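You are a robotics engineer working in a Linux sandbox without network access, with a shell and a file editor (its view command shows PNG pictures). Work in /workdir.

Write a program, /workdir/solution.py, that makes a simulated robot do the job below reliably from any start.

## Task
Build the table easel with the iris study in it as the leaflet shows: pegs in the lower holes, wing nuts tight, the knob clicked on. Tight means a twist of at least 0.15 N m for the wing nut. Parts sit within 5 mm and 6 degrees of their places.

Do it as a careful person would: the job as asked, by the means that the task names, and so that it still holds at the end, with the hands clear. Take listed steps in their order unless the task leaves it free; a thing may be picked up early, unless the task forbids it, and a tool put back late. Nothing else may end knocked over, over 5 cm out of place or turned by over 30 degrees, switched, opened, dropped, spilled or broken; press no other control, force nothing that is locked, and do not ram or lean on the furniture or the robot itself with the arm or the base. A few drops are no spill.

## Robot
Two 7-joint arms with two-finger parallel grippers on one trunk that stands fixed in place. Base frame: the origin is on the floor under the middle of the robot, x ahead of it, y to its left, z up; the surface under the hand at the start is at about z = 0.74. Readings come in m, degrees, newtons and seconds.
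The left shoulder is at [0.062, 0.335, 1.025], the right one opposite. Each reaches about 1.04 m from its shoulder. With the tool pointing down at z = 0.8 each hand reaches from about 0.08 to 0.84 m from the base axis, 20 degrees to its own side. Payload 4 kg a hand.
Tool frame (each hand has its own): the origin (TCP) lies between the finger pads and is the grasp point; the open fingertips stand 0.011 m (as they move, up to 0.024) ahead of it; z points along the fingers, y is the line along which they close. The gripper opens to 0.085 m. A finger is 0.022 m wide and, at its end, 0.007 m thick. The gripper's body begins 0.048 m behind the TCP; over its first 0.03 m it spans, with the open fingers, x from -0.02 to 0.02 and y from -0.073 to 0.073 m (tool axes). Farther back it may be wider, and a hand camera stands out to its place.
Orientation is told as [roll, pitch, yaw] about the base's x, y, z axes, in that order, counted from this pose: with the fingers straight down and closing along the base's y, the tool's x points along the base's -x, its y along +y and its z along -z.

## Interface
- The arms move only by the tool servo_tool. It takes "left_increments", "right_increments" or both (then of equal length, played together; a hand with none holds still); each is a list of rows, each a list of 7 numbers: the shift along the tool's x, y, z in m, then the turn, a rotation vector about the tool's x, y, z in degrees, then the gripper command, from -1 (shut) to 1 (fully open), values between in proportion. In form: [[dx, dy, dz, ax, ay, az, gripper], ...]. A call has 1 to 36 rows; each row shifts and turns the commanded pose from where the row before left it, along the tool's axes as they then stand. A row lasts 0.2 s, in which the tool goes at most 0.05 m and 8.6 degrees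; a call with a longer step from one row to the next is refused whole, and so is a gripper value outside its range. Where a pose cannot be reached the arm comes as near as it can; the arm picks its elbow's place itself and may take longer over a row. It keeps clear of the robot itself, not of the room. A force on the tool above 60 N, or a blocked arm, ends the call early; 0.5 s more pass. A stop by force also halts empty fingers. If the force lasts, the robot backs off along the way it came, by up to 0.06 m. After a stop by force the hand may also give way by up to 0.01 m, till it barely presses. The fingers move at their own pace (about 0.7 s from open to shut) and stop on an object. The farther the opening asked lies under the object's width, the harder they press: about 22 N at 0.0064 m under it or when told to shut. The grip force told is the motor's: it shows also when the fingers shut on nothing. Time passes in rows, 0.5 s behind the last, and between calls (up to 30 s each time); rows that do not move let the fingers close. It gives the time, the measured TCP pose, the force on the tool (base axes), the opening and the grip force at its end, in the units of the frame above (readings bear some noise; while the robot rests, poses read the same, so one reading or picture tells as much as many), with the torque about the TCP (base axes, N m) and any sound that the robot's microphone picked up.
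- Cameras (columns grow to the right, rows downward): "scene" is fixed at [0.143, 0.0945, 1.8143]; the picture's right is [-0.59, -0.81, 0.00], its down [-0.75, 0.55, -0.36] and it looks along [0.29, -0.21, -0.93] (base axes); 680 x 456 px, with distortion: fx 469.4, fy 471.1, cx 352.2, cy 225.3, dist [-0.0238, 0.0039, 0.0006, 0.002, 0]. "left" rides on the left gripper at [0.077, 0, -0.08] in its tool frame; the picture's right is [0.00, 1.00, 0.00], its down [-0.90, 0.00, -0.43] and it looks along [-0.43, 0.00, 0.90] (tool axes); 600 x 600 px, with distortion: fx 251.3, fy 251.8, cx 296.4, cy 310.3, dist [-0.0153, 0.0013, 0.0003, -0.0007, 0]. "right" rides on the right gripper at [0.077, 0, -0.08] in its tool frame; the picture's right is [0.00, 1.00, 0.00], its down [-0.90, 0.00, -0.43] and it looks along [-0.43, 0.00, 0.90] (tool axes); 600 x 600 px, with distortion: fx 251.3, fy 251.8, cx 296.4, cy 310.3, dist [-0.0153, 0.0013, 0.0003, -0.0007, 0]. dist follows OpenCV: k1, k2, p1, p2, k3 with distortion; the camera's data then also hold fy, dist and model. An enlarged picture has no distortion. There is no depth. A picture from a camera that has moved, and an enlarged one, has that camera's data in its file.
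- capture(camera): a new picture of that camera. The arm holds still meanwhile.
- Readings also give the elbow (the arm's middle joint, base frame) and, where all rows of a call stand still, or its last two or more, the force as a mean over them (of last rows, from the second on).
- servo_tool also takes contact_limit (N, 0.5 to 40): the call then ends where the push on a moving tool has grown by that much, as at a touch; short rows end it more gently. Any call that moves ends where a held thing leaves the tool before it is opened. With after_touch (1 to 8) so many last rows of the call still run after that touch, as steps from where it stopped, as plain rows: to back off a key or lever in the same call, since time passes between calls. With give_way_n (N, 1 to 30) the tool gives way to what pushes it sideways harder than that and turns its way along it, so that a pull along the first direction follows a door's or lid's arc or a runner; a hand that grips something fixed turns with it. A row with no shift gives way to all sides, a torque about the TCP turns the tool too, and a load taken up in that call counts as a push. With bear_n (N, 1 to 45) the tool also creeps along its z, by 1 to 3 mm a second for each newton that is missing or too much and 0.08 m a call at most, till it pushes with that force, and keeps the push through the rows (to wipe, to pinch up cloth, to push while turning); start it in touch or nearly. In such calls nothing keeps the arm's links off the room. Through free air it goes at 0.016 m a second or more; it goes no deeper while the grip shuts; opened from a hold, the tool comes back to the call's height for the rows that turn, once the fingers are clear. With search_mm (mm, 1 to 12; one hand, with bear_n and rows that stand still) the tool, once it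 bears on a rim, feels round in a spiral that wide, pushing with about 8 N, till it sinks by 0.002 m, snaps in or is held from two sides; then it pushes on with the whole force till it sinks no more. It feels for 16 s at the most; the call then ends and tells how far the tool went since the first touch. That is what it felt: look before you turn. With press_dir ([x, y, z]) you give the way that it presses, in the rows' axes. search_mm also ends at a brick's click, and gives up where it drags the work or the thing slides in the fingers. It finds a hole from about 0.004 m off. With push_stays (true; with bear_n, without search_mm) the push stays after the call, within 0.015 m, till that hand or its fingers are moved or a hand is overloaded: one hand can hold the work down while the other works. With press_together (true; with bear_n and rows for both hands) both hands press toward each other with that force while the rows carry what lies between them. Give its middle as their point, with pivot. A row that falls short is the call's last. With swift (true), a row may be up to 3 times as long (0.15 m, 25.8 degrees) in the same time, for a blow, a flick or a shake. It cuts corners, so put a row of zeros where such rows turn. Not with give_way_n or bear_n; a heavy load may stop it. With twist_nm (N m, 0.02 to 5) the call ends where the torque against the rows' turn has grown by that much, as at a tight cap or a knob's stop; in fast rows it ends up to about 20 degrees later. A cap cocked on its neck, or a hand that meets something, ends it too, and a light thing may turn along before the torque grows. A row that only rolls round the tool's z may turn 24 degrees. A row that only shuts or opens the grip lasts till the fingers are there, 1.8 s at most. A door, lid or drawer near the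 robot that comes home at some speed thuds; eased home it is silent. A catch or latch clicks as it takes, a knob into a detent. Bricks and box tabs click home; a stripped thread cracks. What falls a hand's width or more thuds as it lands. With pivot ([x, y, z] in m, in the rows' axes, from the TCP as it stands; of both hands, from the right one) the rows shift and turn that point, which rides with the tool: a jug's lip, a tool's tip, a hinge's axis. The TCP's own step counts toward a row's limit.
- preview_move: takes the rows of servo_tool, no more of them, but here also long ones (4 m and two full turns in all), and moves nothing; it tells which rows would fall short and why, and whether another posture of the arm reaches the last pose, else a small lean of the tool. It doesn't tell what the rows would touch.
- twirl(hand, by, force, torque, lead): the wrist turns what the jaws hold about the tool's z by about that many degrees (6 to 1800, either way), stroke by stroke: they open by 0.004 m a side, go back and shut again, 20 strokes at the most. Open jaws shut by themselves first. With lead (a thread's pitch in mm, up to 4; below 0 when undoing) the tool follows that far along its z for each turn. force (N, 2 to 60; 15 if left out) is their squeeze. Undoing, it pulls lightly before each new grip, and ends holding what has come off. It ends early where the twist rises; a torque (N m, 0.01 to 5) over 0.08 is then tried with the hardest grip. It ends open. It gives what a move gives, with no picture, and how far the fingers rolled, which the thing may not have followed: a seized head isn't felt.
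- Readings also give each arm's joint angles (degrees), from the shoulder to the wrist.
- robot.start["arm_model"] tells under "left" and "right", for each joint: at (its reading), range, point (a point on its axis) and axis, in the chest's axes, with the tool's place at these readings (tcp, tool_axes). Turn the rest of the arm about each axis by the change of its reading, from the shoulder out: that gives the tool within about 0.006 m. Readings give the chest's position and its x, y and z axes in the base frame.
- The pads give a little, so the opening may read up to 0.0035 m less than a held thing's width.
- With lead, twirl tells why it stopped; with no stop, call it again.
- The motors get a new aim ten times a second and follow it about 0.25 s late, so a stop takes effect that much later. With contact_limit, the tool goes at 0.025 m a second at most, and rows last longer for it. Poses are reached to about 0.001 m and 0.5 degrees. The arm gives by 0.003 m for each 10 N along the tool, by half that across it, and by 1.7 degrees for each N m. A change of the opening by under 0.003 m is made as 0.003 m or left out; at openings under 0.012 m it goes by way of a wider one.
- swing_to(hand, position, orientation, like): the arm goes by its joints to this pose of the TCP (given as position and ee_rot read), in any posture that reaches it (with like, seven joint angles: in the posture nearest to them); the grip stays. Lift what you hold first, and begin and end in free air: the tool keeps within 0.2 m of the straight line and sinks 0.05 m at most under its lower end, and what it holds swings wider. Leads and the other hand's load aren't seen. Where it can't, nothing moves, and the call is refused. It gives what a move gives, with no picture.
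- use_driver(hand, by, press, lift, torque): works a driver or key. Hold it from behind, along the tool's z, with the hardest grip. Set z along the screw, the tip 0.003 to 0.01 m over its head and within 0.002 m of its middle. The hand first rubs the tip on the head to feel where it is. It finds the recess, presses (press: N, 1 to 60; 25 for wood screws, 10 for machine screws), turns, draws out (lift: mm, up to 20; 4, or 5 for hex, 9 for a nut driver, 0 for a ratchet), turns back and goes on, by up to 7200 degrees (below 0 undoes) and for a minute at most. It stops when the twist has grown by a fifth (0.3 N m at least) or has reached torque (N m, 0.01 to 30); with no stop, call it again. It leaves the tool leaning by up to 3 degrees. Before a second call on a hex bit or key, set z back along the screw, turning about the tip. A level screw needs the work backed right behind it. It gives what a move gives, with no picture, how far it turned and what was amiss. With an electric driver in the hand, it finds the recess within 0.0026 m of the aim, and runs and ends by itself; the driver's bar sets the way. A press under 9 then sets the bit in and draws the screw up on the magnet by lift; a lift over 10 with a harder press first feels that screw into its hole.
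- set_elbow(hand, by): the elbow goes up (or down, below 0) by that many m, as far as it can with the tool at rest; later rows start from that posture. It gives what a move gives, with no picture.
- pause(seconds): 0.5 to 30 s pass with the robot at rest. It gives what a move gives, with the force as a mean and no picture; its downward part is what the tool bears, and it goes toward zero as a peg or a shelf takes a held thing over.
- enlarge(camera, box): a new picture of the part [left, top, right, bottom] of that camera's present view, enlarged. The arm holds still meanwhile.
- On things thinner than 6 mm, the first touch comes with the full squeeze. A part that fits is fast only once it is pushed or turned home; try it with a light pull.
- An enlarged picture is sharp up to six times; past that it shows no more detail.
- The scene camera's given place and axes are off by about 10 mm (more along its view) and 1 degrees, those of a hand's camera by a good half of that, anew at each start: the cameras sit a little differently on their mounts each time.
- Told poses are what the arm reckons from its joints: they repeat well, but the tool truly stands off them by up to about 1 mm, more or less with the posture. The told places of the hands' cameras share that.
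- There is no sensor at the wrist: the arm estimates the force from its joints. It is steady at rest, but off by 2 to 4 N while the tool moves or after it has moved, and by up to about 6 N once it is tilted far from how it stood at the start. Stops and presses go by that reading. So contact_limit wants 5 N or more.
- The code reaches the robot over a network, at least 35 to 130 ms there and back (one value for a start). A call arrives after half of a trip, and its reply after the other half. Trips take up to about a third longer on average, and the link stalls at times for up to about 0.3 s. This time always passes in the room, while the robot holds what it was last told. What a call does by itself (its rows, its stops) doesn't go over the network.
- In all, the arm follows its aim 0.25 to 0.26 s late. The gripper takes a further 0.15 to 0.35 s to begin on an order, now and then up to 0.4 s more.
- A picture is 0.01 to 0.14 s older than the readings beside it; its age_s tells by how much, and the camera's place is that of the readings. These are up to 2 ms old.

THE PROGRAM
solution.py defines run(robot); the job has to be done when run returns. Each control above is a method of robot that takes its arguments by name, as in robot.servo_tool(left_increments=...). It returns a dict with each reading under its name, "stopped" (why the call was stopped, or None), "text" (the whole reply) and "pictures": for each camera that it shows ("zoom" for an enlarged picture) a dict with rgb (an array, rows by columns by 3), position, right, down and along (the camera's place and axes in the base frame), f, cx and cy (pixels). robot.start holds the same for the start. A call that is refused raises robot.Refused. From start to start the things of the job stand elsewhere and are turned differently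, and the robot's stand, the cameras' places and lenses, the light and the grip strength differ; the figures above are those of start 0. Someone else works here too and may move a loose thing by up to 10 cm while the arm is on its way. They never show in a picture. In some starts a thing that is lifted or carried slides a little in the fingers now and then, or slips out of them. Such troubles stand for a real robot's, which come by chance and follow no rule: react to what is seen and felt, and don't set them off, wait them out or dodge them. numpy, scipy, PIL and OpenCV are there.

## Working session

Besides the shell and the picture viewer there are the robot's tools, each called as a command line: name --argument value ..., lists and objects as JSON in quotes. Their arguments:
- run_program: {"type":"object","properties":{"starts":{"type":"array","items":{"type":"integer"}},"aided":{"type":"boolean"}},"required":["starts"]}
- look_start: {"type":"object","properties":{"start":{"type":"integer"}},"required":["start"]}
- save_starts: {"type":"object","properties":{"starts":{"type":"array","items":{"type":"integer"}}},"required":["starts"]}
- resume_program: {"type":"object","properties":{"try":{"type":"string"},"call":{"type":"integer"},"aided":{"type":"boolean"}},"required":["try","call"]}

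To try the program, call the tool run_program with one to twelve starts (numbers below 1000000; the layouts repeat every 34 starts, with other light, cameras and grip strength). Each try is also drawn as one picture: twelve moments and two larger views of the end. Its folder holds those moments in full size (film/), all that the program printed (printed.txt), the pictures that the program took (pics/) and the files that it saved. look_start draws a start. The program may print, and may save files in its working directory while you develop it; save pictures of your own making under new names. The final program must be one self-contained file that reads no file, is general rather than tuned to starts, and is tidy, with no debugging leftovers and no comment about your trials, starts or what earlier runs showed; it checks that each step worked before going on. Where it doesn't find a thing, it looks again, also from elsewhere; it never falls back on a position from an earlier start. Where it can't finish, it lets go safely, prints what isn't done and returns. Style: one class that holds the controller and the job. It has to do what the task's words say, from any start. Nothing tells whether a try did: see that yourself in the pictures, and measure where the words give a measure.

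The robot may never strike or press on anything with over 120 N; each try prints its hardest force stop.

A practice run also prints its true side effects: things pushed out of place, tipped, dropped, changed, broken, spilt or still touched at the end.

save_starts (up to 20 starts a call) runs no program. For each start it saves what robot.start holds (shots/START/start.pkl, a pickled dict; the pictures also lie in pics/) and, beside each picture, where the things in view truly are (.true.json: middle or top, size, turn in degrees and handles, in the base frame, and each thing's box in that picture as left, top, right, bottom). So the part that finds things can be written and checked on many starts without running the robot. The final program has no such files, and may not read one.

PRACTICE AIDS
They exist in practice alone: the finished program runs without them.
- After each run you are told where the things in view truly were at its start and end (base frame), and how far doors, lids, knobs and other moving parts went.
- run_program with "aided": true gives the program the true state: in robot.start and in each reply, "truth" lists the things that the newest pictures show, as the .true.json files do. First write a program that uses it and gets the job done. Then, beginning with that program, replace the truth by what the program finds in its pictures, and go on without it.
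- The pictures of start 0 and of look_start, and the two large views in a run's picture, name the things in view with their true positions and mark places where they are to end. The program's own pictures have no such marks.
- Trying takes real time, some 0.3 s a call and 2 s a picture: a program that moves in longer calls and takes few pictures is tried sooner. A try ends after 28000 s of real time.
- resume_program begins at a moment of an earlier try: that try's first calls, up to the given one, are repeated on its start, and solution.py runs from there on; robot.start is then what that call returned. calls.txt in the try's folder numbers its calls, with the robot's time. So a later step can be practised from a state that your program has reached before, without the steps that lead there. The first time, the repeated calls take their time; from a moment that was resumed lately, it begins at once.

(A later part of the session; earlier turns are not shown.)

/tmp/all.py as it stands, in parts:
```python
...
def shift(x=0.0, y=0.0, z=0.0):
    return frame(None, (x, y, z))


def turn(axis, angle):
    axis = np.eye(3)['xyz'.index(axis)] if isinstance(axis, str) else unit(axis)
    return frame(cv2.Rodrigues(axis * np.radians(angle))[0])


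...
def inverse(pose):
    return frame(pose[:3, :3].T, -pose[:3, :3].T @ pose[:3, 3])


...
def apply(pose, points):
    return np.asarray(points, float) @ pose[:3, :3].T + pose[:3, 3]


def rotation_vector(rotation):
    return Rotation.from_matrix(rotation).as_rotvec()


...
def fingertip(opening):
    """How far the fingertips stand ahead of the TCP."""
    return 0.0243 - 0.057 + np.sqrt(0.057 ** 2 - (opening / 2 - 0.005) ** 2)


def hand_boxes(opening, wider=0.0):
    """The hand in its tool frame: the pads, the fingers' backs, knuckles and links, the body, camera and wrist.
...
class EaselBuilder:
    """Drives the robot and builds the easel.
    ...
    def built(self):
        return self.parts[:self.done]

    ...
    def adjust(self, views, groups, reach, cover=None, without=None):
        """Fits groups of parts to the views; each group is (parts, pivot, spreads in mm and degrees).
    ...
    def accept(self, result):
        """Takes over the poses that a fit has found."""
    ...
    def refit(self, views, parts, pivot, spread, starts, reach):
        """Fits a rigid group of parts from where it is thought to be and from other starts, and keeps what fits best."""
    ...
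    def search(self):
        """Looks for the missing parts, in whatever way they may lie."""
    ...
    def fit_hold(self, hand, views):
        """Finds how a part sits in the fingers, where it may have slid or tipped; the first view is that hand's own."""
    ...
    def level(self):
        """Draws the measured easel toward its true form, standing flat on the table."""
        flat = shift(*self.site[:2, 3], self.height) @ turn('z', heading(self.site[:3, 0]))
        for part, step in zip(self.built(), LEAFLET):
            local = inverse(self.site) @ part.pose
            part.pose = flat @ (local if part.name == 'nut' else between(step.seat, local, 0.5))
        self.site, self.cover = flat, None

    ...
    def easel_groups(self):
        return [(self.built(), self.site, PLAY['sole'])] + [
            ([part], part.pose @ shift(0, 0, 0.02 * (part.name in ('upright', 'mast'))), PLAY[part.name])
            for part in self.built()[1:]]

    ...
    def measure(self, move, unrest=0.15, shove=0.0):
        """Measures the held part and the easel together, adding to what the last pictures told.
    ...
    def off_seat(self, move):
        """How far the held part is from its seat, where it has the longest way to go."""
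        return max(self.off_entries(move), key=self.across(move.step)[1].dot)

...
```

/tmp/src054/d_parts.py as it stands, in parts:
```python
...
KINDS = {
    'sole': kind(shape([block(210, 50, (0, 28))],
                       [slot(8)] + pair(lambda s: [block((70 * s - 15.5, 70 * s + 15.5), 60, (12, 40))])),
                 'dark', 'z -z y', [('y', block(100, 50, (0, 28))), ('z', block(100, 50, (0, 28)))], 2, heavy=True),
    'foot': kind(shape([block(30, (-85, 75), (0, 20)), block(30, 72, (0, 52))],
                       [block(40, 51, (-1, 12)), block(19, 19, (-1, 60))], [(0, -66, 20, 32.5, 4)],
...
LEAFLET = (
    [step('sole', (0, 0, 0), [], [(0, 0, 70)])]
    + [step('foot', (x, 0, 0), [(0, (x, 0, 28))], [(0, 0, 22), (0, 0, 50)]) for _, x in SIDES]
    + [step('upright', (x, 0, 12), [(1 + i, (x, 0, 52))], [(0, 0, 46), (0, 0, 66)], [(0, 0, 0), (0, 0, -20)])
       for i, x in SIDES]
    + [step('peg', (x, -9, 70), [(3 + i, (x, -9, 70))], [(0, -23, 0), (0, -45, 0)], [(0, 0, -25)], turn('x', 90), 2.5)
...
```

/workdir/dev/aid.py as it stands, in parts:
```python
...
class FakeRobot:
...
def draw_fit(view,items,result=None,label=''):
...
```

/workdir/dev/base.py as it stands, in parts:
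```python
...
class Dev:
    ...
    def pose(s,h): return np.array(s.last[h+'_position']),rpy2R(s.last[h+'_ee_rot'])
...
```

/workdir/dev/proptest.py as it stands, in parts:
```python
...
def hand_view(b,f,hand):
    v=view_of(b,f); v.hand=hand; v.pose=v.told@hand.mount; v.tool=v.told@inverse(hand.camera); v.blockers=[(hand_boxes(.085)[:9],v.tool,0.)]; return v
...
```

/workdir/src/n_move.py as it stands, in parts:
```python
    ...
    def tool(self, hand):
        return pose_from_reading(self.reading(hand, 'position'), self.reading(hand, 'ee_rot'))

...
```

```bash
cd /workdir; export OMP_NUM_THREADS=1; cat > dev/leantest.py <<'E'
exec(open('/workdir/dev/proptest.py').read().split("CASES=")[0])
b=EaselBuilder(FakeRobot(15)); b.height=.74
print([p.name for p in b.parts])
site=shift(.584,.054,.74)@turn('z',-137.2)
def reset():
    b.site=site
    for p,s in zip(b.parts[:13],LEAFLET): p.pose=site@s.seat
    b.done=13
hand=b.hands[0]; study=b.parts[13]
def hv(n):
    v=hand_view(b,f'/workdir/runs/058_start117/pics/{n}_zoom.png',hand); v.blockers=[(hand_boxes(.012)[:9],v.tool,0.)]; return v
ims=[]
for n1,n2 in ((640,642),(649,651),(657,659),(706,708),(714,716)):
    reset(); v,w=hv(n1),hv(n2)
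    study.pose=None
    r=b.refit([v],b.built(),site,(5,5,5,.5,.5,1),[shift(*d) for d in np.vstack([np.eye(3),-np.eye(3)])*.004],.006)
    r2=b.adjust([v],b.easel_groups(),.003); b.accept(r2)
    study.pose=site@shift(0,0,.017)@LEAFLET[13].seat
    pads=v.tool@shift(0,0,fingertip(.012)-.008)
    starts=[shift(x,y,z)@turn('x',a) for x in (0,) for y in (-.004,0,.004) for z in (-.006,0,.006) for a in (-4,-2,0,2,4)]
    r3=b.refit([v,w],[study],pads,(5,4,5,2,3,2),starts,.005)
    rel=inverse(b.parts[8].pose@inverse(LEAFLET[8].seat))@study.pose@inverse(LEAFLET[13].seat)
    h=inverse(v.tool)@study.pose
    rail=inverse(b.parts[8].pose@inverse(LEAFLET[8].seat))@b.parts[9].pose
    print(n1,round(r2.share,2),'study',r3.count,round(r3.share,2),'bottom',np.round((apply(rel,(0,-.0212,.082))-(0,-.0212,.082))*1e3,1),'rot',np.round(np.degrees(rotation_vector(rel[:3,:3])),1),'normal in tool',np.round(np.degrees(h[:3,1]),1),'pads in study',np.round(1e3*(inverse(study.pose)@pads)[:3,3],1),'rail',np.round(rail[:3,3]*1e3,1))
    ims.append(draw_fit(v,[(study.sort.form,study.pose,[]),(b.parts[8].sort.form,b.parts[8].pose,[(study.sort.form.solids,study.pose,0),(b.parts[9].sort.form.solids,b.parts[9].pose,0)])]))
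cv2.imwrite('/tmp/lean.png',np.hstack([cv2.resize(i,(500,500)) for i in ims[:4]]))
print(KINDS['rail'].form.bounds, KINDS['ledge'].form.bounds)
E
python3 dev/leantest.py; grep -n "'ledge': kind" -A4 src/d_parts.py; grep -n "def block_pinches" -A28 src/d_parts.py
```

```text
['sole', 'foot', 'foot', 'upright', 'upright', 'peg', 'peg', 'trough', 'ledge', 'rail', 'nut', 'nut', 'mast', 'study', 'clamp', 'knob']
640 0.67 study 329 0.86 bottom [ 8.5 -2.7 13.6] rot [-1.3 -4.8  0.8] normal in tool [ -0.6 -57.3   1.3] pads in study [ 36.8  -2.5 149.8] rail [ -0.9   0.  190. ]
649 0.61 study 324 0.83 bottom [ 1.2 -5.2 12.6] rot [-2.2 -1.4  0.1] normal in tool [ -0.1 -57.2   2.9] pads in study [ 37.9  -2.5 151.1] rail [ -0.7  -0.  190. ]
657 0.69 study 329 0.85 bottom [ 1.1 -6.5 18.4] rot [-2.8 -0.9  1. ] normal in tool [ -0.4 -57.2   3.3] pads in study [ 33.6  -2.4 146.8] rail [ -0.8   0.6 190.1]
706 0.7 study 335 0.78 bottom [ 2.7 -8.6 19.5] rot [-3.3 -0.8  0.8] normal in tool [ -0.6 -57.2   3.9] pads in study [ 33.3  -2.4 145.1] rail [ -0.6   0.4 190. ]
714 0.67 study 318 0.91 bottom [-0.6 -7.5 14.4] rot [-3.5 -0.4  0.5] normal in tool [ -0.2 -57.2   3.8] pads in study [ 33.6  -2.5 150.3] rail [ -0.8   0.2 190.1]
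[[-0.088   0.088 ]
 [-0.0143  0.0143]
 [ 0.      0.012 ]] [[-0.095  0.095]
 [-0.04   0.018]
 [ 0.     0.016]]
55:    'ledge': kind(shape([block(190, (-40, 18), (0, 16))], [slot(), block(108, (-28, -14.4), (5, 30))]
56-                        + pair(lambda s: [block((70 * s - 9.5, 70 * s + 9.5), 19, 60)]), fillet=0.3),
57-                  'light', 'z -z y -y', [('y', block(190, (-40, 18), (0, 16))), ('z', block(190, (-40, 18), (0, 16)))]),
58-    'rail': kind(shape([block(176, 28.5, (0, 12))], [slot()], lines=bores(3.87, 12), fillet=0.3),
59-                 'light', 'z y', [('y', block(176, 28.5, (0, 12))), ('z', block(176, 28.5, (0, 12)))], 2),
92:def block_pinches(sort):
93-    """Yields the pinches of a part's grips: the pose of the fingertips' middle, the width and the cost."""
94-    for name, box, *touch in sort.grips:
95-        closing = 'xyz'.index(name)
96-        short, long = sorted({0, 1, 2} - {closing}, key=lambda a: box[a, 1] - box[a, 0])
97-        if touch:
98-            short, long = 1 - closing, 2
99-        size = box[:, 1] - box[:, 0]
100-        spots = np.tile(box.mean(1), (int(size[long] / 0.002) + 1, 1 if touch else int(size[short] / 0.002) + 1, 1))
101-        spots[..., long] += np.linspace(-0.48, 0.48, spots.shape[0])[:, None] * size[long]
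102-        spots[..., short] += 0 if touch else np.linspace(-0.45, 0.45, spots.shape[1]) * size[short]
103-        spots = spots.reshape(-1, 3)
104-        full = min(len(spots), 11 if touch else 110)
105-        pace, brim = np.clip(size[long] / 8, 0.0015, 0.012), 0.003 if touch else 1e-9
106-        for angle in np.radians(np.arange(0, 360, 15)):
107-            z = np.cos(angle) * np.eye(3)[long] + np.sin(angle) * np.eye(3)[short]
108-            rotation = np.stack([np.cross(np.eye(3)[closing], z), np.eye(3)[closing], z], 1)
109-            depths = [np.sign(z[short]) * (size[short] / 2 - spare - 0.011 * abs(z[long]))
110-                      for spare in (0.0022, 0.006, 0.013, 0.022)] if abs(z[short]) > 0.01 else [0.0]
111-            for depth, along in itertools.product(depths, np.arange(-size[long] / 2 - 0.006, size[long] / 2 + 0.01, pace)):
112-                tip = box.mean(1) + depth * np.eye(3)[short] + along * np.eye(3)[long]
113-                seen = (spots - tip) @ rotation
114-                held = np.clip(np.min([0.011 - np.abs(seen[:, 0]), -seen[:, 2], seen[:, 2] + 0.034], 0) / brim, 0, 1)
115-                if held.sum() >= (3.5 if touch else 0.45 * min(full, 60)):
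116-                    lever = np.linalg.norm(np.delete(held @ spots / held.sum() - sort.form.middle, closing))
117-                    yield (frame(rotation, tip), size[closing],
118-                           2 * (1 - min(held.sum() / full, 1)) + (lever / (0.012 if sort.heavy else 0.09)) ** 2)
119-
120-
```

View /tmp/lean.png

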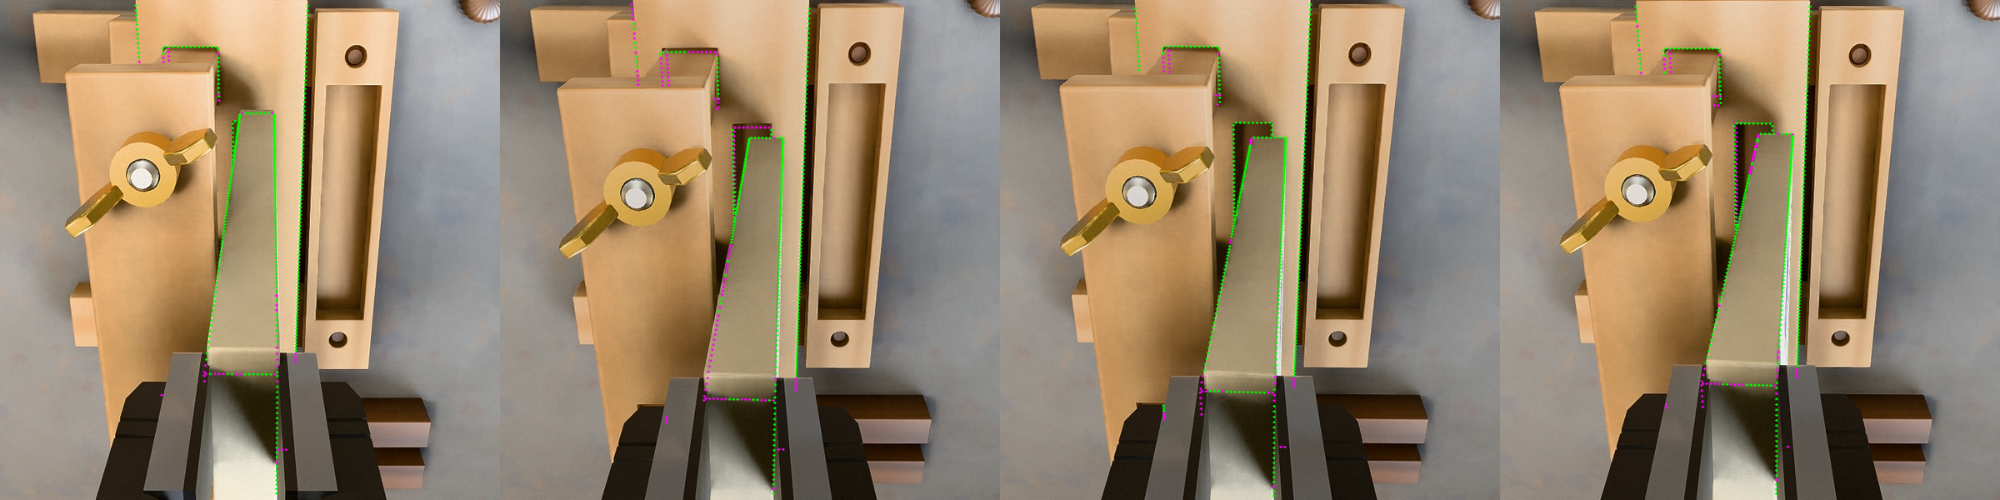

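```bash
cd /workdir; export OMP_NUM_THREADS=1; cat > dev/leantest2.py <<'E'
exec(open('/workdir/dev/leantest.py').read().split("ims=[]")[0])
def prep(v):
    reset(); study.pose=None
    b.refit([v],b.built(),site,(5,5,5,.5,.5,1),[shift(*d) for d in np.vstack([np.eye(3),-np.eye(3)])*.004],.006)
    b.accept(b.adjust([v],b.easel_groups(),.003))
v,w=hv(640),hv(642); prep(v)
study.pose=site@shift(0,0,.017)@LEAFLET[13].seat
pads=v.tool@shift(0,0,fingertip(.012)-.008)
b.refit([v,w],[study],pads,(5,4,5,2,1,2),[shift(0,y,z) for y in (-.004,0,.004) for z in (-.006,0,.006)],.005)
h=inverse(v.tool)@study.pose; P=shift(0,0,fingertip(.012)-.008)
hand.load,hand.width=study,.012
for back in (0,1):
  hand.hold=P@turn('x',1.3*back)@inverse(P)@h
  print('start',np.round(np.degrees(hand.hold[:3,1]),1))
  for ns in ((640,642),(649,651),(657,659),(706,708),(714,716),(721,)):
    vs=[hv(n) for n in ns]
    if len(ns)>1: prep(vs[0])
    t=time.time(); ok=b.fit_hold(hand,vs)
    r=b.adjust(vs,[([study],vs[0].tool,(.1,)*6)],.002)
    print(ns,ok,'normal',np.round(np.degrees(hand.hold[:3,1]),1),'bottom in tool',np.round(1e3*hand.hold[:3,3],1),r.count,round(r.share,2),round(time.time()-t,2))
E
python3 dev/leantest2.py; grep -n "^def fit" -A62 src/c_vision.py | cut -c1-150
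```

```text
['sole', 'foot', 'foot', 'upright', 'upright', 'peg', 'peg', 'trough', 'ledge', 'rail', 'nut', 'nut', 'mast', 'study', 'clamp', 'knob']
start [ -0.4 -57.3   1.2]
(640, 642) True normal [ -0.3 -57.3   1.2] bottom in tool [-23.2   1.1 169.8] 321 0.92 0.4
(649, 651) True normal [  0.1 -57.2   2.7] bottom in tool [-26.4   4.9 170.4] 307 0.87 1.57
(657, 659) True normal [ -0.1 -57.2   3.2] bottom in tool [-23.7   6.2 168.7] 318 0.94 0.4
(706, 708) True normal [ -0.1 -57.2   3.9] bottom in tool [-26.3   7.7 167.4] 317 0.92 0.44
(714, 716) True normal [ -0.2 -57.2   3.8] bottom in tool [-26.9   7.7 167.6] 314 0.9 0.4
(721,) True normal [  0.1 -57.2   3.7] bottom in tool [-26.6   7.1 167.5] 165 0.94 0.15
start [ -0.4 -57.3  -0.1]
(640, 642) True normal [ -0.2 -57.3   1. ] bottom in tool [-23.1   0.7 169.9] 324 0.89 0.41
(649, 651) True normal [ -0.  -57.3   1.7] bottom in tool [-37.4   2.2 160.7] 283 0.62 1.52
(657, 659) True normal [ -0.1 -57.2   3.2] bottom in tool [-23.7   6.2 168.7] 318 0.94 1.0
(706, 708) True normal [ -0.1 -57.2   3.9] bottom in tool [-26.3   7.7 167.4] 317 0.91 0.42
(714, 716) True normal [ -0.2 -57.2   3.8] bottom in tool [-26.9   7.7 167.6] 314 0.9 0.41
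(721,) True normal [  0.1 -57.2   3.7] bottom in tool [-26.6   7.1 167.5] 165 0.94 0.15
131:def fit(arrange, spread, reaches, others, start=None):
132-    """Fits numbers with the given spreads (or covariance), so that the shapes' edges lie on the pictures' edges.
133-
134-    arrange(numbers) lists (key, view, camera pose, shape, pose). reaches are the search widths,
135-    in pixels, of the rounds. The result holds the numbers, their uncertainty and, for each
136-    listed sight, the number of samples and the share of them that found an edge.
137-    """
138-    spread = np.linalg.cholesky(spread) if np.ndim(spread) == 2 else np.diag(spread)
139-    numbers = np.zeros(len(spread)) if start is None else np.linalg.solve(spread, start)
140-    information, support = np.eye(len(spread)), []
141-
142-    def in_camera(x):
143-        return [inverse(camera) @ pose for _, _, camera, _, pose in arrange(spread @ x)]
144-
145-    for reach in reaches:
146-        sights, now = arrange(spread @ numbers), in_camera(numbers)
147-        probes = [in_camera(numbers + 1e-3 * e) for e in np.eye(len(spread))]
148-        rows, offsets, strengths, weights, owners = [], [], [], [], []
149-        for i, (key, view, camera, form, pose) in enumerate(sights):
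150-            view.pose = camera
151-            samples = edge_samples(view, form, pose, others(key, view))
152-            if len(samples.uv) < 6:
153-                continue
154-            row = np.zeros((len(samples.uv), len(spread)))
155-            for k, probe in enumerate(probes):
156-                if np.abs(probe[i] - now[i]).max() > 1e-13:
157-                    row[:, k] = ((pixels(view, apply(probe[i], samples.points)) - samples.uv)
158-                                 * samples.normal).sum(1) / 1e-3
159-            offset, strength = edge_matches(view, samples, int(np.ceil(reach)))
160-            rows.append(row)
161-            offsets.append(offset)
162-            strengths.append(strength)
163-            weights.append(1 / (1 + np.bincount(samples.edge)[samples.edge] / 8))
164-            owners.append(np.full(len(row), i))
165-        if not rows:
166-            support = [(0, 0.0)] * len(sights)
167-            break
168-        rows, offsets, strengths, weights, owners = map(np.concatenate, (rows, offsets, strengths, weights, owners))
169-        step = np.zeros(len(spread))
170-        for width in np.maximum(reach * np.array([0.6, 0.45, 0.35, 0.25, 0.2, 0.2]), 0.7):
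171-            miss = offsets - (rows @ step)[:, None]
172-            belief = strengths / (1 + (miss / width) ** 2) ** 2
173-            pick = belief.argmax(1)[:, None]
174-            weight = weights * np.take_along_axis(belief, pick, 1)[:, 0] / width ** 2
175-            information = rows.T @ (rows * weight[:, None]) + np.eye(len(spread))
176-            step = np.linalg.solve(information, rows.T @ (weight * np.take_along_axis(offsets, pick, 1)[:, 0]) - numbers)
177-        numbers = numbers + step
178-        found = ((np.abs(offsets - (rows @ step)[:, None]) < 1.5) & (strengths > 0)).any(1)
179-        support = [(int((owners == i).sum()), float(found[owners == i].mean()) if (owners == i).any() else 0.0)
180-                   for i in range(len(sights))]
181-    cover = spread @ np.linalg.inv(information) @ spread.T
182-    count = sum(n for n, _ in support)
183-    return Record(numbers=spread @ numbers, cover=cover, error=np.sqrt(np.diag(cover)), support=support, count=count,
184-                  share=sum(n * s for n, s in support) / max(count, 1))
```

```bash
cd /workdir; for n in 631 635 640 649 657 665 673 681 690 698 706 714 721; do ls runs/058_start117/pics/${n}_zoom.json >/dev/null 2>&1 && (echo -n "$n "; cut -c1-170 runs/058_start117/pics/${n}_zoom.json; echo); done; sed -n 588,606p runs/058_start117/calls.txt; grep -n "def run_through" -A32 src/*.py | cut -d- -f3- | cut -c1-140; grep -n "def push(" -A22 src/*.py | cut -d- -f3- | cut -c1-140; grep -n "def follow" -A42 src/*.py | cut -d- -f3- | cut -c1-140
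```

```text
631 {"position": [0.4552, 0.0209, 1.0889], "right": [-0.6814, 0.7319, -0.0077], "down": [0.6602, 0.6191, 0.4253], "along": [0.3161, 0.2847, -0.905], "f": 466.8, "cx": 368.7, 

635 {"position": [0.4508, 0.0123, 1.0896], "right": [-0.682, 0.7313, 0.0029], "down": [0.6286, 0.5842, 0.5134], "along": [0.3737, 0.352, -0.8582], "f": 841.7, "cx": 453.0, "c

640 {"position": [0.4858, -0.0096, 1.0811], "right": [-0.6865, 0.7271, 0.0013], "down": [0.6524, 0.6151, 0.4428], "along": [0.3211, 0.3048, -0.8967], "f": 817.0, "cx": 302.4,

649 {"position": [0.481, -0.0114, 1.0765], "right": [-0.6828, 0.7305, -0.0109], "down": [0.6319, 0.598, 0.4929], "along": [0.3666, 0.3297, -0.87], "f": 810.6, "cx": 299.2, "c

657 {"position": [0.4817, -0.0117, 1.0758], "right": [-0.6892, 0.7246, -0.0106], "down": [0.6274, 0.6039, 0.4918], "along": [0.3627, 0.3323, -0.8707], "f": 808.1, "cx": 299.2

665 {"position": [0.4806, -0.0122, 1.076], "right": [-0.6844, 0.7292, -0.0063], "down": [0.6329, 0.5983, 0.4913], "along": [0.362, 0.3323, -0.8709], "f": 810.6, "cx": 302.5, 

673 {"position": [0.483, -0.0108, 1.0763], "right": [-0.6854, 0.7281, -0.006], "down": [0.6354, 0.6021, 0.4835], "along": [0.3556, 0.3275, -0.8753], "f": 806.2, "cx": 300.9, 

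681 {"position": [0.4795, -0.0103, 1.0761], "right": [-0.6787, 0.7344, -0.011], "down": [0.6375, 0.5965, 0.4877], "along": [0.3647, 0.324, -0.8729], "f": 811.0, "cx": 305.7, 

690 {"position": [0.4817, -0.0113, 1.0767], "right": [-0.6843, 0.7292, -0.0025], "down": [0.638, 0.6003, 0.4822], "along": [0.353, 0.3284, -0.8761], "f": 810.6, "cx": 302.5, 

698 {"position": [0.4836, -0.0114, 1.0769], "right": [-0.6842, 0.7293, 0.0003], "down": [0.6428, 0.6028, 0.4727], "along": [0.3446, 0.3236, -0.8812], "f": 810.6, "cx": 302.5,

706 {"position": [0.481, -0.0106, 1.0768], "right": [-0.6854, 0.728, -0.0118], "down": [0.6367, 0.607, 0.4755], "along": [0.3533, 0.3185, -0.8796], "f": 808.4, "cx": 302.5, "

714 {"position": [0.484, -0.0108, 1.0773], "right": [-0.6866, 0.7271, -0.0063], "down": [0.6384, 0.607, 0.4733], "along": [0.3478, 0.321, -0.8809], "f": 810.6, "cx": 295.9, "

721 {"position": [0.7151, 0.1414, 1.0465], "right": [-0.729, -0.6846, -0.0012], "down": [-0.6194, 0.6589, 0.4269], "along": [-0.2914, 0.312, -0.9043], "f": 576.1, "cx": 306.1

588 1079.2 s servo_tool
589 1079.3 s enlarge
590 1079.3 s enlarge
591 1080.0 s enlarge
592 1083.4 s servo_tool
593 1084.9 s servo_tool
594 1085.9 s servo_tool
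595 1087.4 s servo_tool
596 1088.5 s servo_tool
597 1089.5 s servo_tool
598 1089.5 s enlarge
599 1089.6 s enlarge
600 1090.2 s enlarge
601 1095.7 s servo_tool
602 1096.7 s servo_tool
603 1098.0 s servo_tool
604 1099.1 s servo_tool
605 1099.9 s servo_tool
606 1100.0 s enlarge
src/n_move.py:203:    def run_through(self, hand, poses, excuse=None):
        """Leads the tool through the poses; any stop but the one excused is a trouble. Tells whether it got through."""
        way = [hand.aim, *poses]
        stopped = self.follow(hand, poses) if poses else None
        if stopped and stopped != excuse:
            raise self.mishap(hand, way, stopped)
        return not stopped

    def mishap(self, hand, way, stopped):
        """The trouble of an arm that was stopped on its way: it is to draw back, and the easel is to be looked at."""
        distances = [sum(np.multiply(apart(self.tool(hand), pose), (1, 0.003))) for pose in way]
        behind = [pose for pose, distance in zip(way[:np.argmin(distances)], distances) if distance > 0.04]
        hand.escape = hand.escape or [way[0], *behind][-1:]
        self.unsure = self.unsure or self.done and self.parts[0]
        return Trouble(f'the {hand.name} arm was stopped: {stopped}')
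src/n_move.py:77:    def push(self, hand, pose):
        """Moves gently toward a pose till something is firmly in the way; tells how far short the tool stays."""
        left = np.inf
        for _ in range(5):
            stopped = self.go(hand, pose, 0.005, contact_limit=TOUCH)
            before, left = left, apart(self.tool(hand), pose)[0]
            if not stopped or left < 0.0025 or before - left < 0.001:
                break
        return left

    def twist(self, hand, rows, **options):
        """Rolls the tool about its z and works the jaws; each row is an angle and an opening. Tells how far it got."""
        increments = [[0, 0, 0, 0, 0, float(angle), 2 * opening / WIDE_OPEN - 1] for angle, opening in rows]
        stopped = self.call('servo_tool', **{f'{hand.name}_increments': increments}, **options)['stopped']
        angle = sum(angle for angle, _ in rows)
        if stopped:
            angle = (heading((inverse(hand.aim) @ self.tool(hand))[:3, 0]) + 90) % 360 - 90
        hand.aim, hand.opening = self.tool(hand) if stopped else hand.aim @ turn('z', angle), rows[-1][1]
        return angle, stopped

    def set_jaws(self, hand, opening):
        hand.opening = float(np.clip(opening, 0, WIDE_OPEN))
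        self.follow(hand, [hand.aim])
src/n_move.py:26:    def follow(self, hand, poses, **options):
        """Leads the tool through the poses, a row for each; tells why it stopped early, if it did."""
        rows, way = [], [hand.aim]
        for pose in poses:
            for station in straight(way[-1], pose, 0.049, 8.5):
                change = inverse(way[-1]) @ station
                step, spin = change[:3, 3].round(4), np.degrees(rotation_vector(change[:3, :3])).round(2)
                rows.append([*step.tolist(), *spin.tolist(), 2 * hand.opening / WIDE_OPEN - 1])
                way.append(way[-1] @ nudge([*step, *np.radians(spin)]))
        stopped = None
        for first in range(0, len(rows), 36):
            reply = self.call('servo_tool', **{f'{hand.name}_increments': rows[first:first + 36]}, **options)
            stopped = reply['stopped']
            if not stopped and 'out of reach' in reply['text'] and apart(self.tool(hand), way[first:first + 37][-1])[0] > 0.01:
                stopped = OUT_OF_REACH
            if stopped:
                break
        tool, hand.aim = self.tool(hand), way[-1]
        if stopped:
            fine = [between(a, b, share) for a, b in zip(way, way[1:]) for share in np.linspace(0, 1, 21)]
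            hand.aim = min(fine, key=lambda pose: np.abs(pose - tool).sum())
        distance, angle = apart(hand.aim, tool)
        length = sum(np.linalg.norm(row[:3]) + np.linalg.norm(row[3:6]) * MM for row in rows)
        hand.doubt += 0.01 + (length / 0.15) ** 2 + bool(stopped)
        if (distance > 0.003 or angle > 2) and np.linalg.norm(self.reading(hand, 'force')) < 5:
            hand.aim, hand.doubt = tool, 1.0
        elif not options and not stopped and length > 0.0025 and distance < 0.003:
            hand.doubt /= 1 + hand.doubt
            hand.aim = between(hand.aim, tool, hand.doubt)
        self.feel_load(hand)
        return stopped

    def feel_load(self, hand):
        """Makes sure that the fingers still hold what they took."""
        part, opening = hand.load, self.reading(hand, 'opening')
        if part is None:
            return
        part.pose = self.tool(hand) @ hand.hold
        if opening < hand.width - 0.004:
            if opening > 0.001:
                opening = self.call('pause', seconds=1.0)[f'{hand.name}_opening']
            if opening > 0.001:
                hand.width = float(opening)
```

```bash
cd /workdir; export OMP_NUM_THREADS=1; cat > dev/leantest3.py <<'E'
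exec(open('/workdir/dev/leantest.py').read().split("ims=[]")[0])
other=b.hands[1]
def sv(n):
    v=hand_view(b,f'/workdir/runs/058_start117/pics/{n}_zoom.png',other); v.blockers+= [(hand_boxes(.012)[:9],cur.tool,-.004)]; return v
def prep(v):
    reset(); study.pose=None
    b.refit([v],b.built(),site,(5,5,5,.5,.5,1),[shift(*d) for d in np.vstack([np.eye(3),-np.eye(3)])*.004],.006)
    b.accept(b.adjust([v],b.easel_groups(),.003))
v=hv(631); prep(hv(635))
w=hv(640); study.pose=site@shift(0,0,.017)@LEAFLET[13].seat
pads=w.tool@shift(0,0,fingertip(.012)-.008)
b.refit([w,hv(642)],[study],pads,(5,4,5,2,1,2),[shift(0,y,z) for y in (-.004,0,.004) for z in (-.006,0,.006)],.005)
hand.hold=inverse(w.tool)@study.pose; P=shift(0,0,fingertip(.012)-.008)
hand.hold=P@turn('x',1.2)@inverse(P)@hand.hold
hand.load,hand.width=study,.012
def show(tag): print(tag,'normal',np.round(np.degrees(hand.hold[:3,1]),1),'bottom in tool',np.round(1e3*hand.hold[:3,3],1),'pads in study',np.round(1e3*(inverse(hand.hold)@P)[:3,3],1))
show('start'); print(b.fit_hold(hand,[v])); show('631'); b.level()
move=Record(hand=hand,part=study,step=LEAFLET[13],watch=other,turn=np.eye(4))
fh=b.fit_hold
def fit_hold(h,vs):
    ok=fh(h,vs); r=b.adjust(vs,[([study],vs[0].tool,(.01,)*6)],.002); show(f'   fit_hold {ok} {[(n,round(s,2)) for n,s in r.support]}'); return ok
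b.fit_hold=fit_hold
ims=[]
for n in (635,640,649,657,665,673,706,714):
    cur=hv(n); q=[cur,sv(n+1),hv(n+2)]; vs=list(q)
    b.picture=lambda *a:q.pop(0); b.tool=lambda h:cur.tool
    r=b.measure(move,.15 if n<645 else .7); show(n); print('      seen',r.seen[id(study)],'off',np.round(b.off_seat(move)@b.site[:3,:3]*1e3,1))
    if n in(640,649,706): ims+=[draw_fit(x,[(study.sort.form,study.pose,[(p.sort.form.solids,p.pose,0) for p in b.built()])]) for x in vs[:2]]
cv2.imwrite('/tmp/lean.png',np.vstack([np.hstack([cv2.resize(i,(600,600)) for i in ims[k::2]]) for k in (0,1)]))
E
python3 dev/leantest3.py
```

```text
['sole', 'foot', 'foot', 'upright', 'upright', 'peg', 'peg', 'trough', 'ledge', 'rail', 'nut', 'nut', 'mast', 'study', 'clamp', 'knob']
start normal [  0.  -57.3  -0.1] bottom in tool [-29.3  -2.5 158.4] pads in study [ 32.9  -2.3 141.3]
True
631 normal [ -0.1 -57.3  -0.1] bottom in tool [-29.7  -2.2 164.6] pads in study [ 32.1  -2.1 147.8]
   fit_hold True [(142, 0.94), (92, 0.1), (162, 0.89)] normal [ -0.1 -57.3  -0. ] bottom in tool [-32.6  -2.  165.8] pads in study [ 32.6  -2.  149.5]
635 normal [ -0.1 -57.3  -0. ] bottom in tool [-32.4  -2.  164.9] pads in study [ 32.1  -2.  148.6]
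      seen (232, 0.7025862068965517) off [-10.9 -39.   40.3]
   fit_hold True [(154, 0.85), (112, 0.34), (165, 0.9)] normal [ -0.1 -57.3   1.1] bottom in tool [-25.6   0.7 168.9] pads in study [ 33.4  -2.2 151.1]
640 normal [ -0.1 -57.3   1.1] bottom in tool [-24.4   0.7 169.2] pads in study [ 33.4  -2.2 151.2]
      seen (271, 0.8118081180811808) off [ 8.2 -1.9 15.9]
   fit_hold True [(154, 0.9), (115, 0.18), (172, 0.85)] normal [ -0.  -57.2   2.8] bottom in tool [-23.    5.3 166. ] pads in study [ 30.9  -2.  148.3]
649 normal [ -0.1 -57.2   2.8] bottom in tool [-23.    5.4 165.8] pads in study [ 30.8  -2.  148.2]
      seen (270, 0.5925925925925926) off [ 0.7 -5.7 19.5]
   fit_hold True [(150, 0.95), (111, 0.17), (168, 0.9)] normal [ -0.1 -57.2   3.2] bottom in tool [-23.7   6.3 168.6] pads in study [ 32.5  -2.4 150.8]
657 normal [ -0.  -57.2   3.3] bottom in tool [-23.7   6.2 168.8] pads in study [ 32.7  -2.5 151. ]
      seen (265, 0.7962264150943397) off [-0.1 -7.1 15.6]
   fit_hold True [(151, 0.95), (110, 0.15), (167, 0.9)] normal [ -0.1 -57.2   3.5] bottom in tool [-23.9   7.  168.9] pads in study [ 32.7  -2.5 151.1]
665 normal [ -0.1 -57.2   3.5] bottom in tool [-24.    7.  168.9] pads in study [ 32.8  -2.5 151.1]
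      seen (266, 0.8195488721804511) off [ 0.7 -8.4 15.6]
   fit_hold True [(151, 0.97), (112, 0.23), (166, 0.76)] normal [ -0.4 -57.2   3.8] bottom in tool [-24.2   7.8 168.6] pads in study [ 32.7  -2.5 150.9]
673 normal [ -0.3 -57.2   3.8] bottom in tool [-24.2   7.7 168.8] pads in study [ 32.8  -2.5 151.1]
      seen (265, 0.8716981132075472) off [-0.  -8.8 14.5]
   fit_hold True [(150, 0.95), (109, 0.24), (167, 0.88)] normal [ -0.1 -57.2   3.9] bottom in tool [-26.3   7.8 167.4] pads in study [ 32.4  -2.5 150.1]
706 normal [ -0.1 -57.2   3.9] bottom in tool [-26.3   7.9 167.5] pads in study [ 32.4  -2.5 150.2]
      seen (261, 0.6704980842911877) off [ 1.3 -9.1 15.4]
   fit_hold True [(148, 0.94), (110, 0.15), (166, 0.88)] normal [ -0.2 -57.2   3.8] bottom in tool [-26.9   7.7 167.6] pads in study [ 32.5  -2.5 150.4]
714 normal [ -0.2 -57.2   3.8] bottom in tool [-26.8   7.7 167.3] pads in study [ 32.4  -2.5 150.1]
      seen (263, 0.6730038022813688) off [-0.7 -8.2 15.6]
```

View /tmp/lean.png

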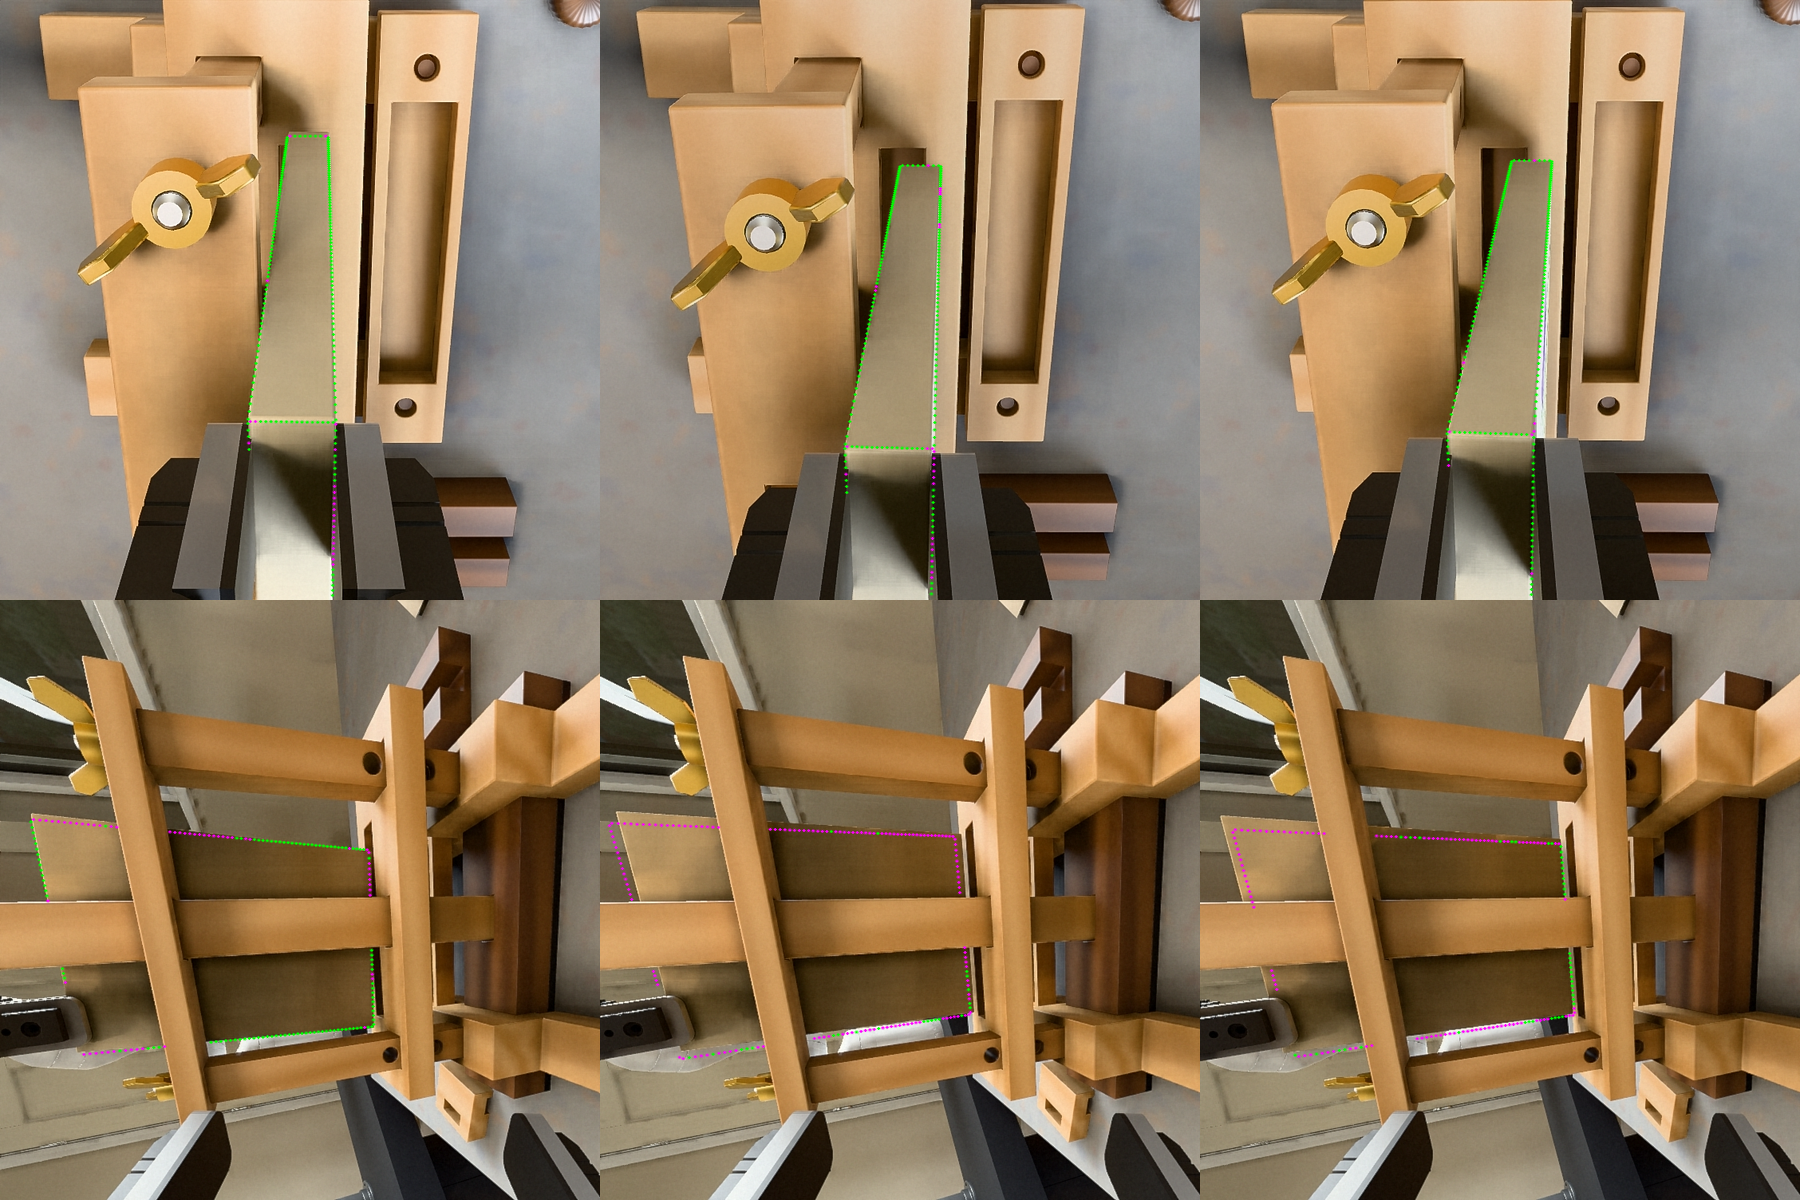

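```bash
cd /workdir; export OMP_NUM_THREADS=1; python3 - <<'E'
import glob,re,json,cv2,numpy as np
tiles=[]
for n in range(112,124):
    pics=sorted(glob.glob(f'runs/058_start{n}/pics/*_zoom.png'),key=lambda f:int(re.search(r'pics/(\d+)',f)[1]))
    num=lambda f:int(re.search(r'pics/(\d+)',f)[1])
    J={num(f):json.load(open(f[:-4]+'.json')) for f in pics}
    tr=[k for k in J if k+1 in J and k+2 in J and k+3 not in J and np.linalg.norm(np.subtract(J[k]['position'],J[k+2]['position']))<.002 and np.linalg.norm(np.subtract(J[k]['position'],J[k+1]['position']))>.1]
    groups=[[tr[0]]]
    for k in tr[1:]:
        if np.linalg.norm(np.subtract(J[k+1]['position'],J[groups[-1][-1]+1]['position']))<.002: groups[-1].append(k)
        else: groups.append([k])
    print(n,groups[-1],[round(J[k]['right'][2]*57.3,1) for k in groups[-1]],round(J[groups[-1][1]]['position'][2],4),J[groups[-1][1]]['along'])
    k=groups[-1][1]
    for d in (1,2):
        im=cv2.resize(cv2.imread(f'runs/058_start{n}/pics/{k+d:03d}_zoom.png'),(320,320),interpolation=cv2.INTER_AREA); cv2.putText(im,f'{n} {k+d}',(4,16),0,.5,(0,255,255),1); tiles.append(im)
cv2.imwrite('/tmp/m1.png',np.vstack([np.hstack(tiles[i:i+6]) for i in range(0,24,6)]))
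E
sed -n 60,200p src/o_plan.py
```

```text
112 [720, 724, 731] [0.2, 0.5, 0.5] 1.0613 [0.2997, -0.5071, -0.8081]
113 [907, 911, 919] [-0.3, -0.1, -0.1] 1.0879 [-0.1222, 0.1236, -0.9848]
114 [673, 677, 684] [0.2, 0.2, 0.2] 1.0885 [-0.0875, 0.1476, -0.9851]
115 [734, 738, 746] [-0.1, 0.3, 0.5] 1.0874 [-0.003, 0.1864, -0.9825]
116 [731, 735, 742] [-0.3, -0.3, -0.3] 1.0892 [-0.0876, 0.1579, -0.9836]
117 [635, 640, 649, 657, 665, 673, 681, 690, 698, 706, 714] [0.2, 0.1, -0.6, -0.6, -0.4, -0.3, -0.6, -0.1, 0.0, -0.7, -0.4] 1.0811 [0.3211, 0.3048, -0.8967]
118 [867, 871, 880, 886] [0.2, -0.4, -0.6, -0.5] 1.0931 [-0.06, 0.1244, -0.9904]
119 [758, 762, 770] [0.3, 0.3, 0.2] 1.0474 [-0.0948, -0.6424, -0.7605]
120 [636, 640, 647] [0.0, 0.2, 0.1] 1.0689 [-0.3682, -0.2245, -0.9023]
121 [693, 697, 704] [-0.1, 0.1, 0.0] 1.0888 [-0.131, 0.1291, -0.983]
122 [707, 711, 718] [-0.3, -0.3, -0.3] 1.0891 [-0.0845, 0.1625, -0.9831]
123 [742, 746, 753] [0.2, 0.0, -0.4] 1.0883 [-0.0899, 0.1624, -0.9826]
            there[:, :3, 3] += offset
            ends.append(postures(arm, there))
            cost = np.where(np.abs(ends[-1] - joints).max(2) < 70, np.maximum(cost, strain(arm, ends[-1])), np.inf)
        best = np.argsort(cost, 1)[:, :8]
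        cost = np.take_along_axis(cost, best, 1)
        cost += ((1 - gap / (0.006, 0.01)) ** 2 @ (1.5, 3) + 0.5 * (1 + tools[which, 2, 2]))[:, None]
        fine = np.isfinite(cost[:, 0])
        return Record(hand=hand, which=which[fine], index=index[which][fine], pose=poses[which][fine], exit=exits[fine],
                      cost=cost[fine], joints=np.take_along_axis(ends[0], best[..., None], 1)[fine])

    def all_options(self, hand, sort, poses, index, fixed, leads=()):
        """The options for each of the grasps at each of the poses."""
        poses = np.reshape(poses, (-1, 4, 4))
        return self.options(hand, sort, np.repeat(poses, len(index), 0), np.tile(index, len(poses)), fixed, leads)

    def picks(self, part, fixed):
        """For each hand, the options for taking a part from where it lies.

        Those like a grasp that failed cost more, and so do leaning ones on the tips of a nut with a wing on the table.
        """
        grasps = grasps_of(part.sort)
        found = [self.all_options(hand, part.sort, part.pose, np.arange(len(grasps.cost)), fixed) for hand in self.hands]
        for picks in found if part.rolled else ():
            picks.cost += 5 * ((grasps.width > 0.02) & (np.abs(grasps.tool[:, 2, 2]) > 0.1))[picks.index, None]
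        for picks, (hand, tool) in itertools.product(found, part.shunned):
            unlike = (grasps.tool[picks.index] - tool)[:, :3] / (0.5, 0.5, 0.5, 0.025)
            picks.cost += (3 if hand is picks.hand else 1) * np.exp(-(unlike ** 2).sum((1, 2)))[:, None]
        return found

    def cheapest(self, part, picks, places, fixed, extra=None):
        """The best move that takes a part by one of the picks and sets it down by one of the places."""
        hand, grasps = picks.hand, grasps_of(part.sort)
        row = np.full(len(grasps.cost), -1)
        row[picks.index] = np.arange(len(picks.index))
        k = np.nonzero(row[places.index] >= 0)[0]
        base = grasps.cost[places.index[k]] + (0 if extra is None else extra[k])
        order = np.argsort(base + places.cost[k, 0] + picks.cost[row[places.index[k]], 0])[:400]
        k, base = k[order], base[order]
        i = row[places.index[k]]
        a, b = np.nan_to_num(picks.joints[i][:, :, None]), np.nan_to_num(places.joints[k][:, None])
        cost = base[:, None, None] + picks.cost[i][:, :, None] + places.cost[k][:, None]
        cost = cost + np.abs(a - b).max(3) / 150 + 2 * (a[..., 5] * b[..., 5] < 0)
        cost += np.abs(a - self.joints(hand)).max(3) / 400
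        for flat in np.argsort(cost, None)[:60]:
            n, p, q = np.unravel_index(flat, cost.shape)
            links = link_boxes(hand.arm, [a[n, p, 0], b[n, 0, q]])[:, 1:]
            if np.isfinite(cost[n, p, q]) and clearance(links, fixed).min() > 0.03 and lowest(links).min() > self.height + 0.03:
                grasp = picks.index[i[n]]
                return Record(part=part, hand=hand, tool=grasps.tool[grasp], width=grasps.width[grasp], pick=a[n, p, 0],
                              place=b[n, 0, q], goal=places.pose[k[n]], exit=places.exit[k[n]], cost=cost[n, p, q],
                              step=None, lean=np.eye(4), giving=None)
        return None

    @staticmethod
    def suited(sort, index, rest):
        """Those of the grasps that keep off the table with the part lying in this way."""
        grasps = grasps_of(sort)
        tools = rest @ grasps.tool[index]
        return index[(lowest(placed(grasps.boxes[index], tools)) > FLOOR_ROOM) & (tools[:, 2, 2] < -0.1)]

    def varied(self, sort, index, costs, *rests, count=24):
        """Some of the cheapest grasps, all unlike, that suit the part lying in each of these ways."""
        grasps = grasps_of(sort)
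        index = index[np.argsort(grasps.cost[index] + costs)]
        for rest in rests:
            index = self.suited(sort, index, rest)
        keys = np.round(np.hstack([grasps.tool[index, :3, 2] * 9, grasps.tool[index, :3, 1] * 9,
                                   grasps.tool[index, :3, 3] / 0.05]))
        return index[np.sort(np.unique(keys, axis=0, return_index=True)[1])][:count]

    def seatings(self, hand, step, fixed, index=None):
        """The options for setting a step's part in its seat in the easel."""
        sort, grasps = KINDS[step.name], grasps_of(KINDS[step.name])
        index = np.arange(len(grasps.cost)) if index is None else index
        index = index[grasps.cost[index] < WEAK]
        if step.name == 'nut':
            index = index[grasps.width[index] < 0.02]
        if step.name == 'knob':
            index = index[grasps.tool[index, 2, 2] < -0.85][:400]
        for point in step.sights:
            tools = grasps.tool[index]
            seen = apply(inverse(CAMERA), np.einsum('nji,nj->ni', tools[:, :3, :3], point - tools[:, :3, 3]))
            beside = np.linalg.norm((tools @ CAMERA)[:, :2, 3], axis=1) > 0.045
            index = index[(seen[:, 1] < 0.58 * seen[:, 2]) & (seen[:, 1] > -seen[:, 2]) & beside]
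        turns = np.array([turn('z', a) for a in range(0, 360, 15)]) if step.name == 'nut' else sort.alike
        return self.all_options(hand, sort, self.site @ step.seat @ turns, index, fixed, step.leads @ self.site[:3, :3].T)

    def spots(self, part, rest, fixed):
        """For one free spot on the table after another, the poses that the part may be laid in there, with their costs.

        A small part, which would bounce if it fell, is best kept near where it is and well inside the table's edges.
        """
        xy = np.stack(np.meshgrid(np.arange(0.24, 0.9, 0.02), np.arange(-0.6, 0.5, 0.02)), -1).reshape(-1, 2)
        points = np.column_stack([xy, np.full(len(xy), self.height + 0.004)])
        fixed = np.concatenate([fixed, self.reserved] + [each.room for each in self.loose() if each is not part])
        dots = placed(np.zeros((1, 3, 2)), np.array([shift(*p) for p in points]))
        room = np.minimum(clearance(dots, fixed, 0.07), self.within(points) - 0.03)
        cost, risk = np.linalg.norm(xy - HANDY, axis=1) / 0.1, np.zeros(len(xy))
        if part.sort.small:
            carried = np.linalg.norm(xy - self.centre(part)[:2], axis=1)
            cost, risk = np.minimum(cost, carried / 0.04), carried / 0.25 + np.maximum(0.13 - self.within(points), 0) / 0.05
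        cost += risk - room / 0.025 + np.where(room > 0.025, 0, np.inf)
        while np.isfinite(cost.min()):
            best = cost.argmin()
            cost[np.linalg.norm(xy - xy[best], axis=1) < 0.03] = np.inf
            poses = np.array([shift(*xy[best], self.height) @ turn('z', yaw) @ rest for yaw in range(0, 360, 20)])
            gap = clearance(placed(part.sort.form.hull, poses), fixed, 0.03)
            edge = np.array([self.within(apply(pose, corners(part.sort.form.bounds))).min() for pose in poses])
            fine = (gap > 0.016) & (edge > 0.015)
            if fine.any():
                yield poses[fine], (0.03 - gap[fine]) / 0.02 + risk[best]

    def within(self, points):
        """How far points lie inside the table's edges."""
        local = apply(inverse(self.table.pose), points)
        return np.min([local[..., 0], self.table.depth - local[..., 0], -local[..., 1]], 0)

    def direct_move(self, part, step, picks, fixed):
        """The best move that takes a part straight to its seat."""
        moves = [self.cheapest(part, pick, self.seatings(pick.hand, step, fixed, pick.index), fixed) for pick in picks]
        move = min(filter(None, moves), key=lambda move: move.cost, default=None)
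        if move:
            move.step, move.turn = step, rigid(inverse(self.site @ step.seat) @ move.goal)
        return move

    def next_move(self, part, step):
        """The move that seats a part or, if there is no good one, lays it down so that there will be one."""
        fixed = self.obstacles(part)
        picks = self.picks(part, fixed)
        direct = self.direct_move(part, step, picks, fixed)
        if step.name == 'study' or direct and direct.cost < 6 + 3 * part.layings:
            return direct
        staged = self.staging(part, step, picks, fixed, fixed)
        if not staged and not part.sort.small and part.pose[2, :3] @ part.sort.rests[0][2, :3] < 0.9:
            staged = first_of(self.passing(part, step, pick, fixed) for pick in picks if len(pick.index))
        return direct if direct and (not staged or staged.cost + 1 > direct.cost) else staged

    def clearing(self, part):
        """The move that lays a part aside for later."""
        fixed, number = self.obstacles(part), self.last_use(part)
        later = np.concatenate([fixed, self.standing(number)])
```

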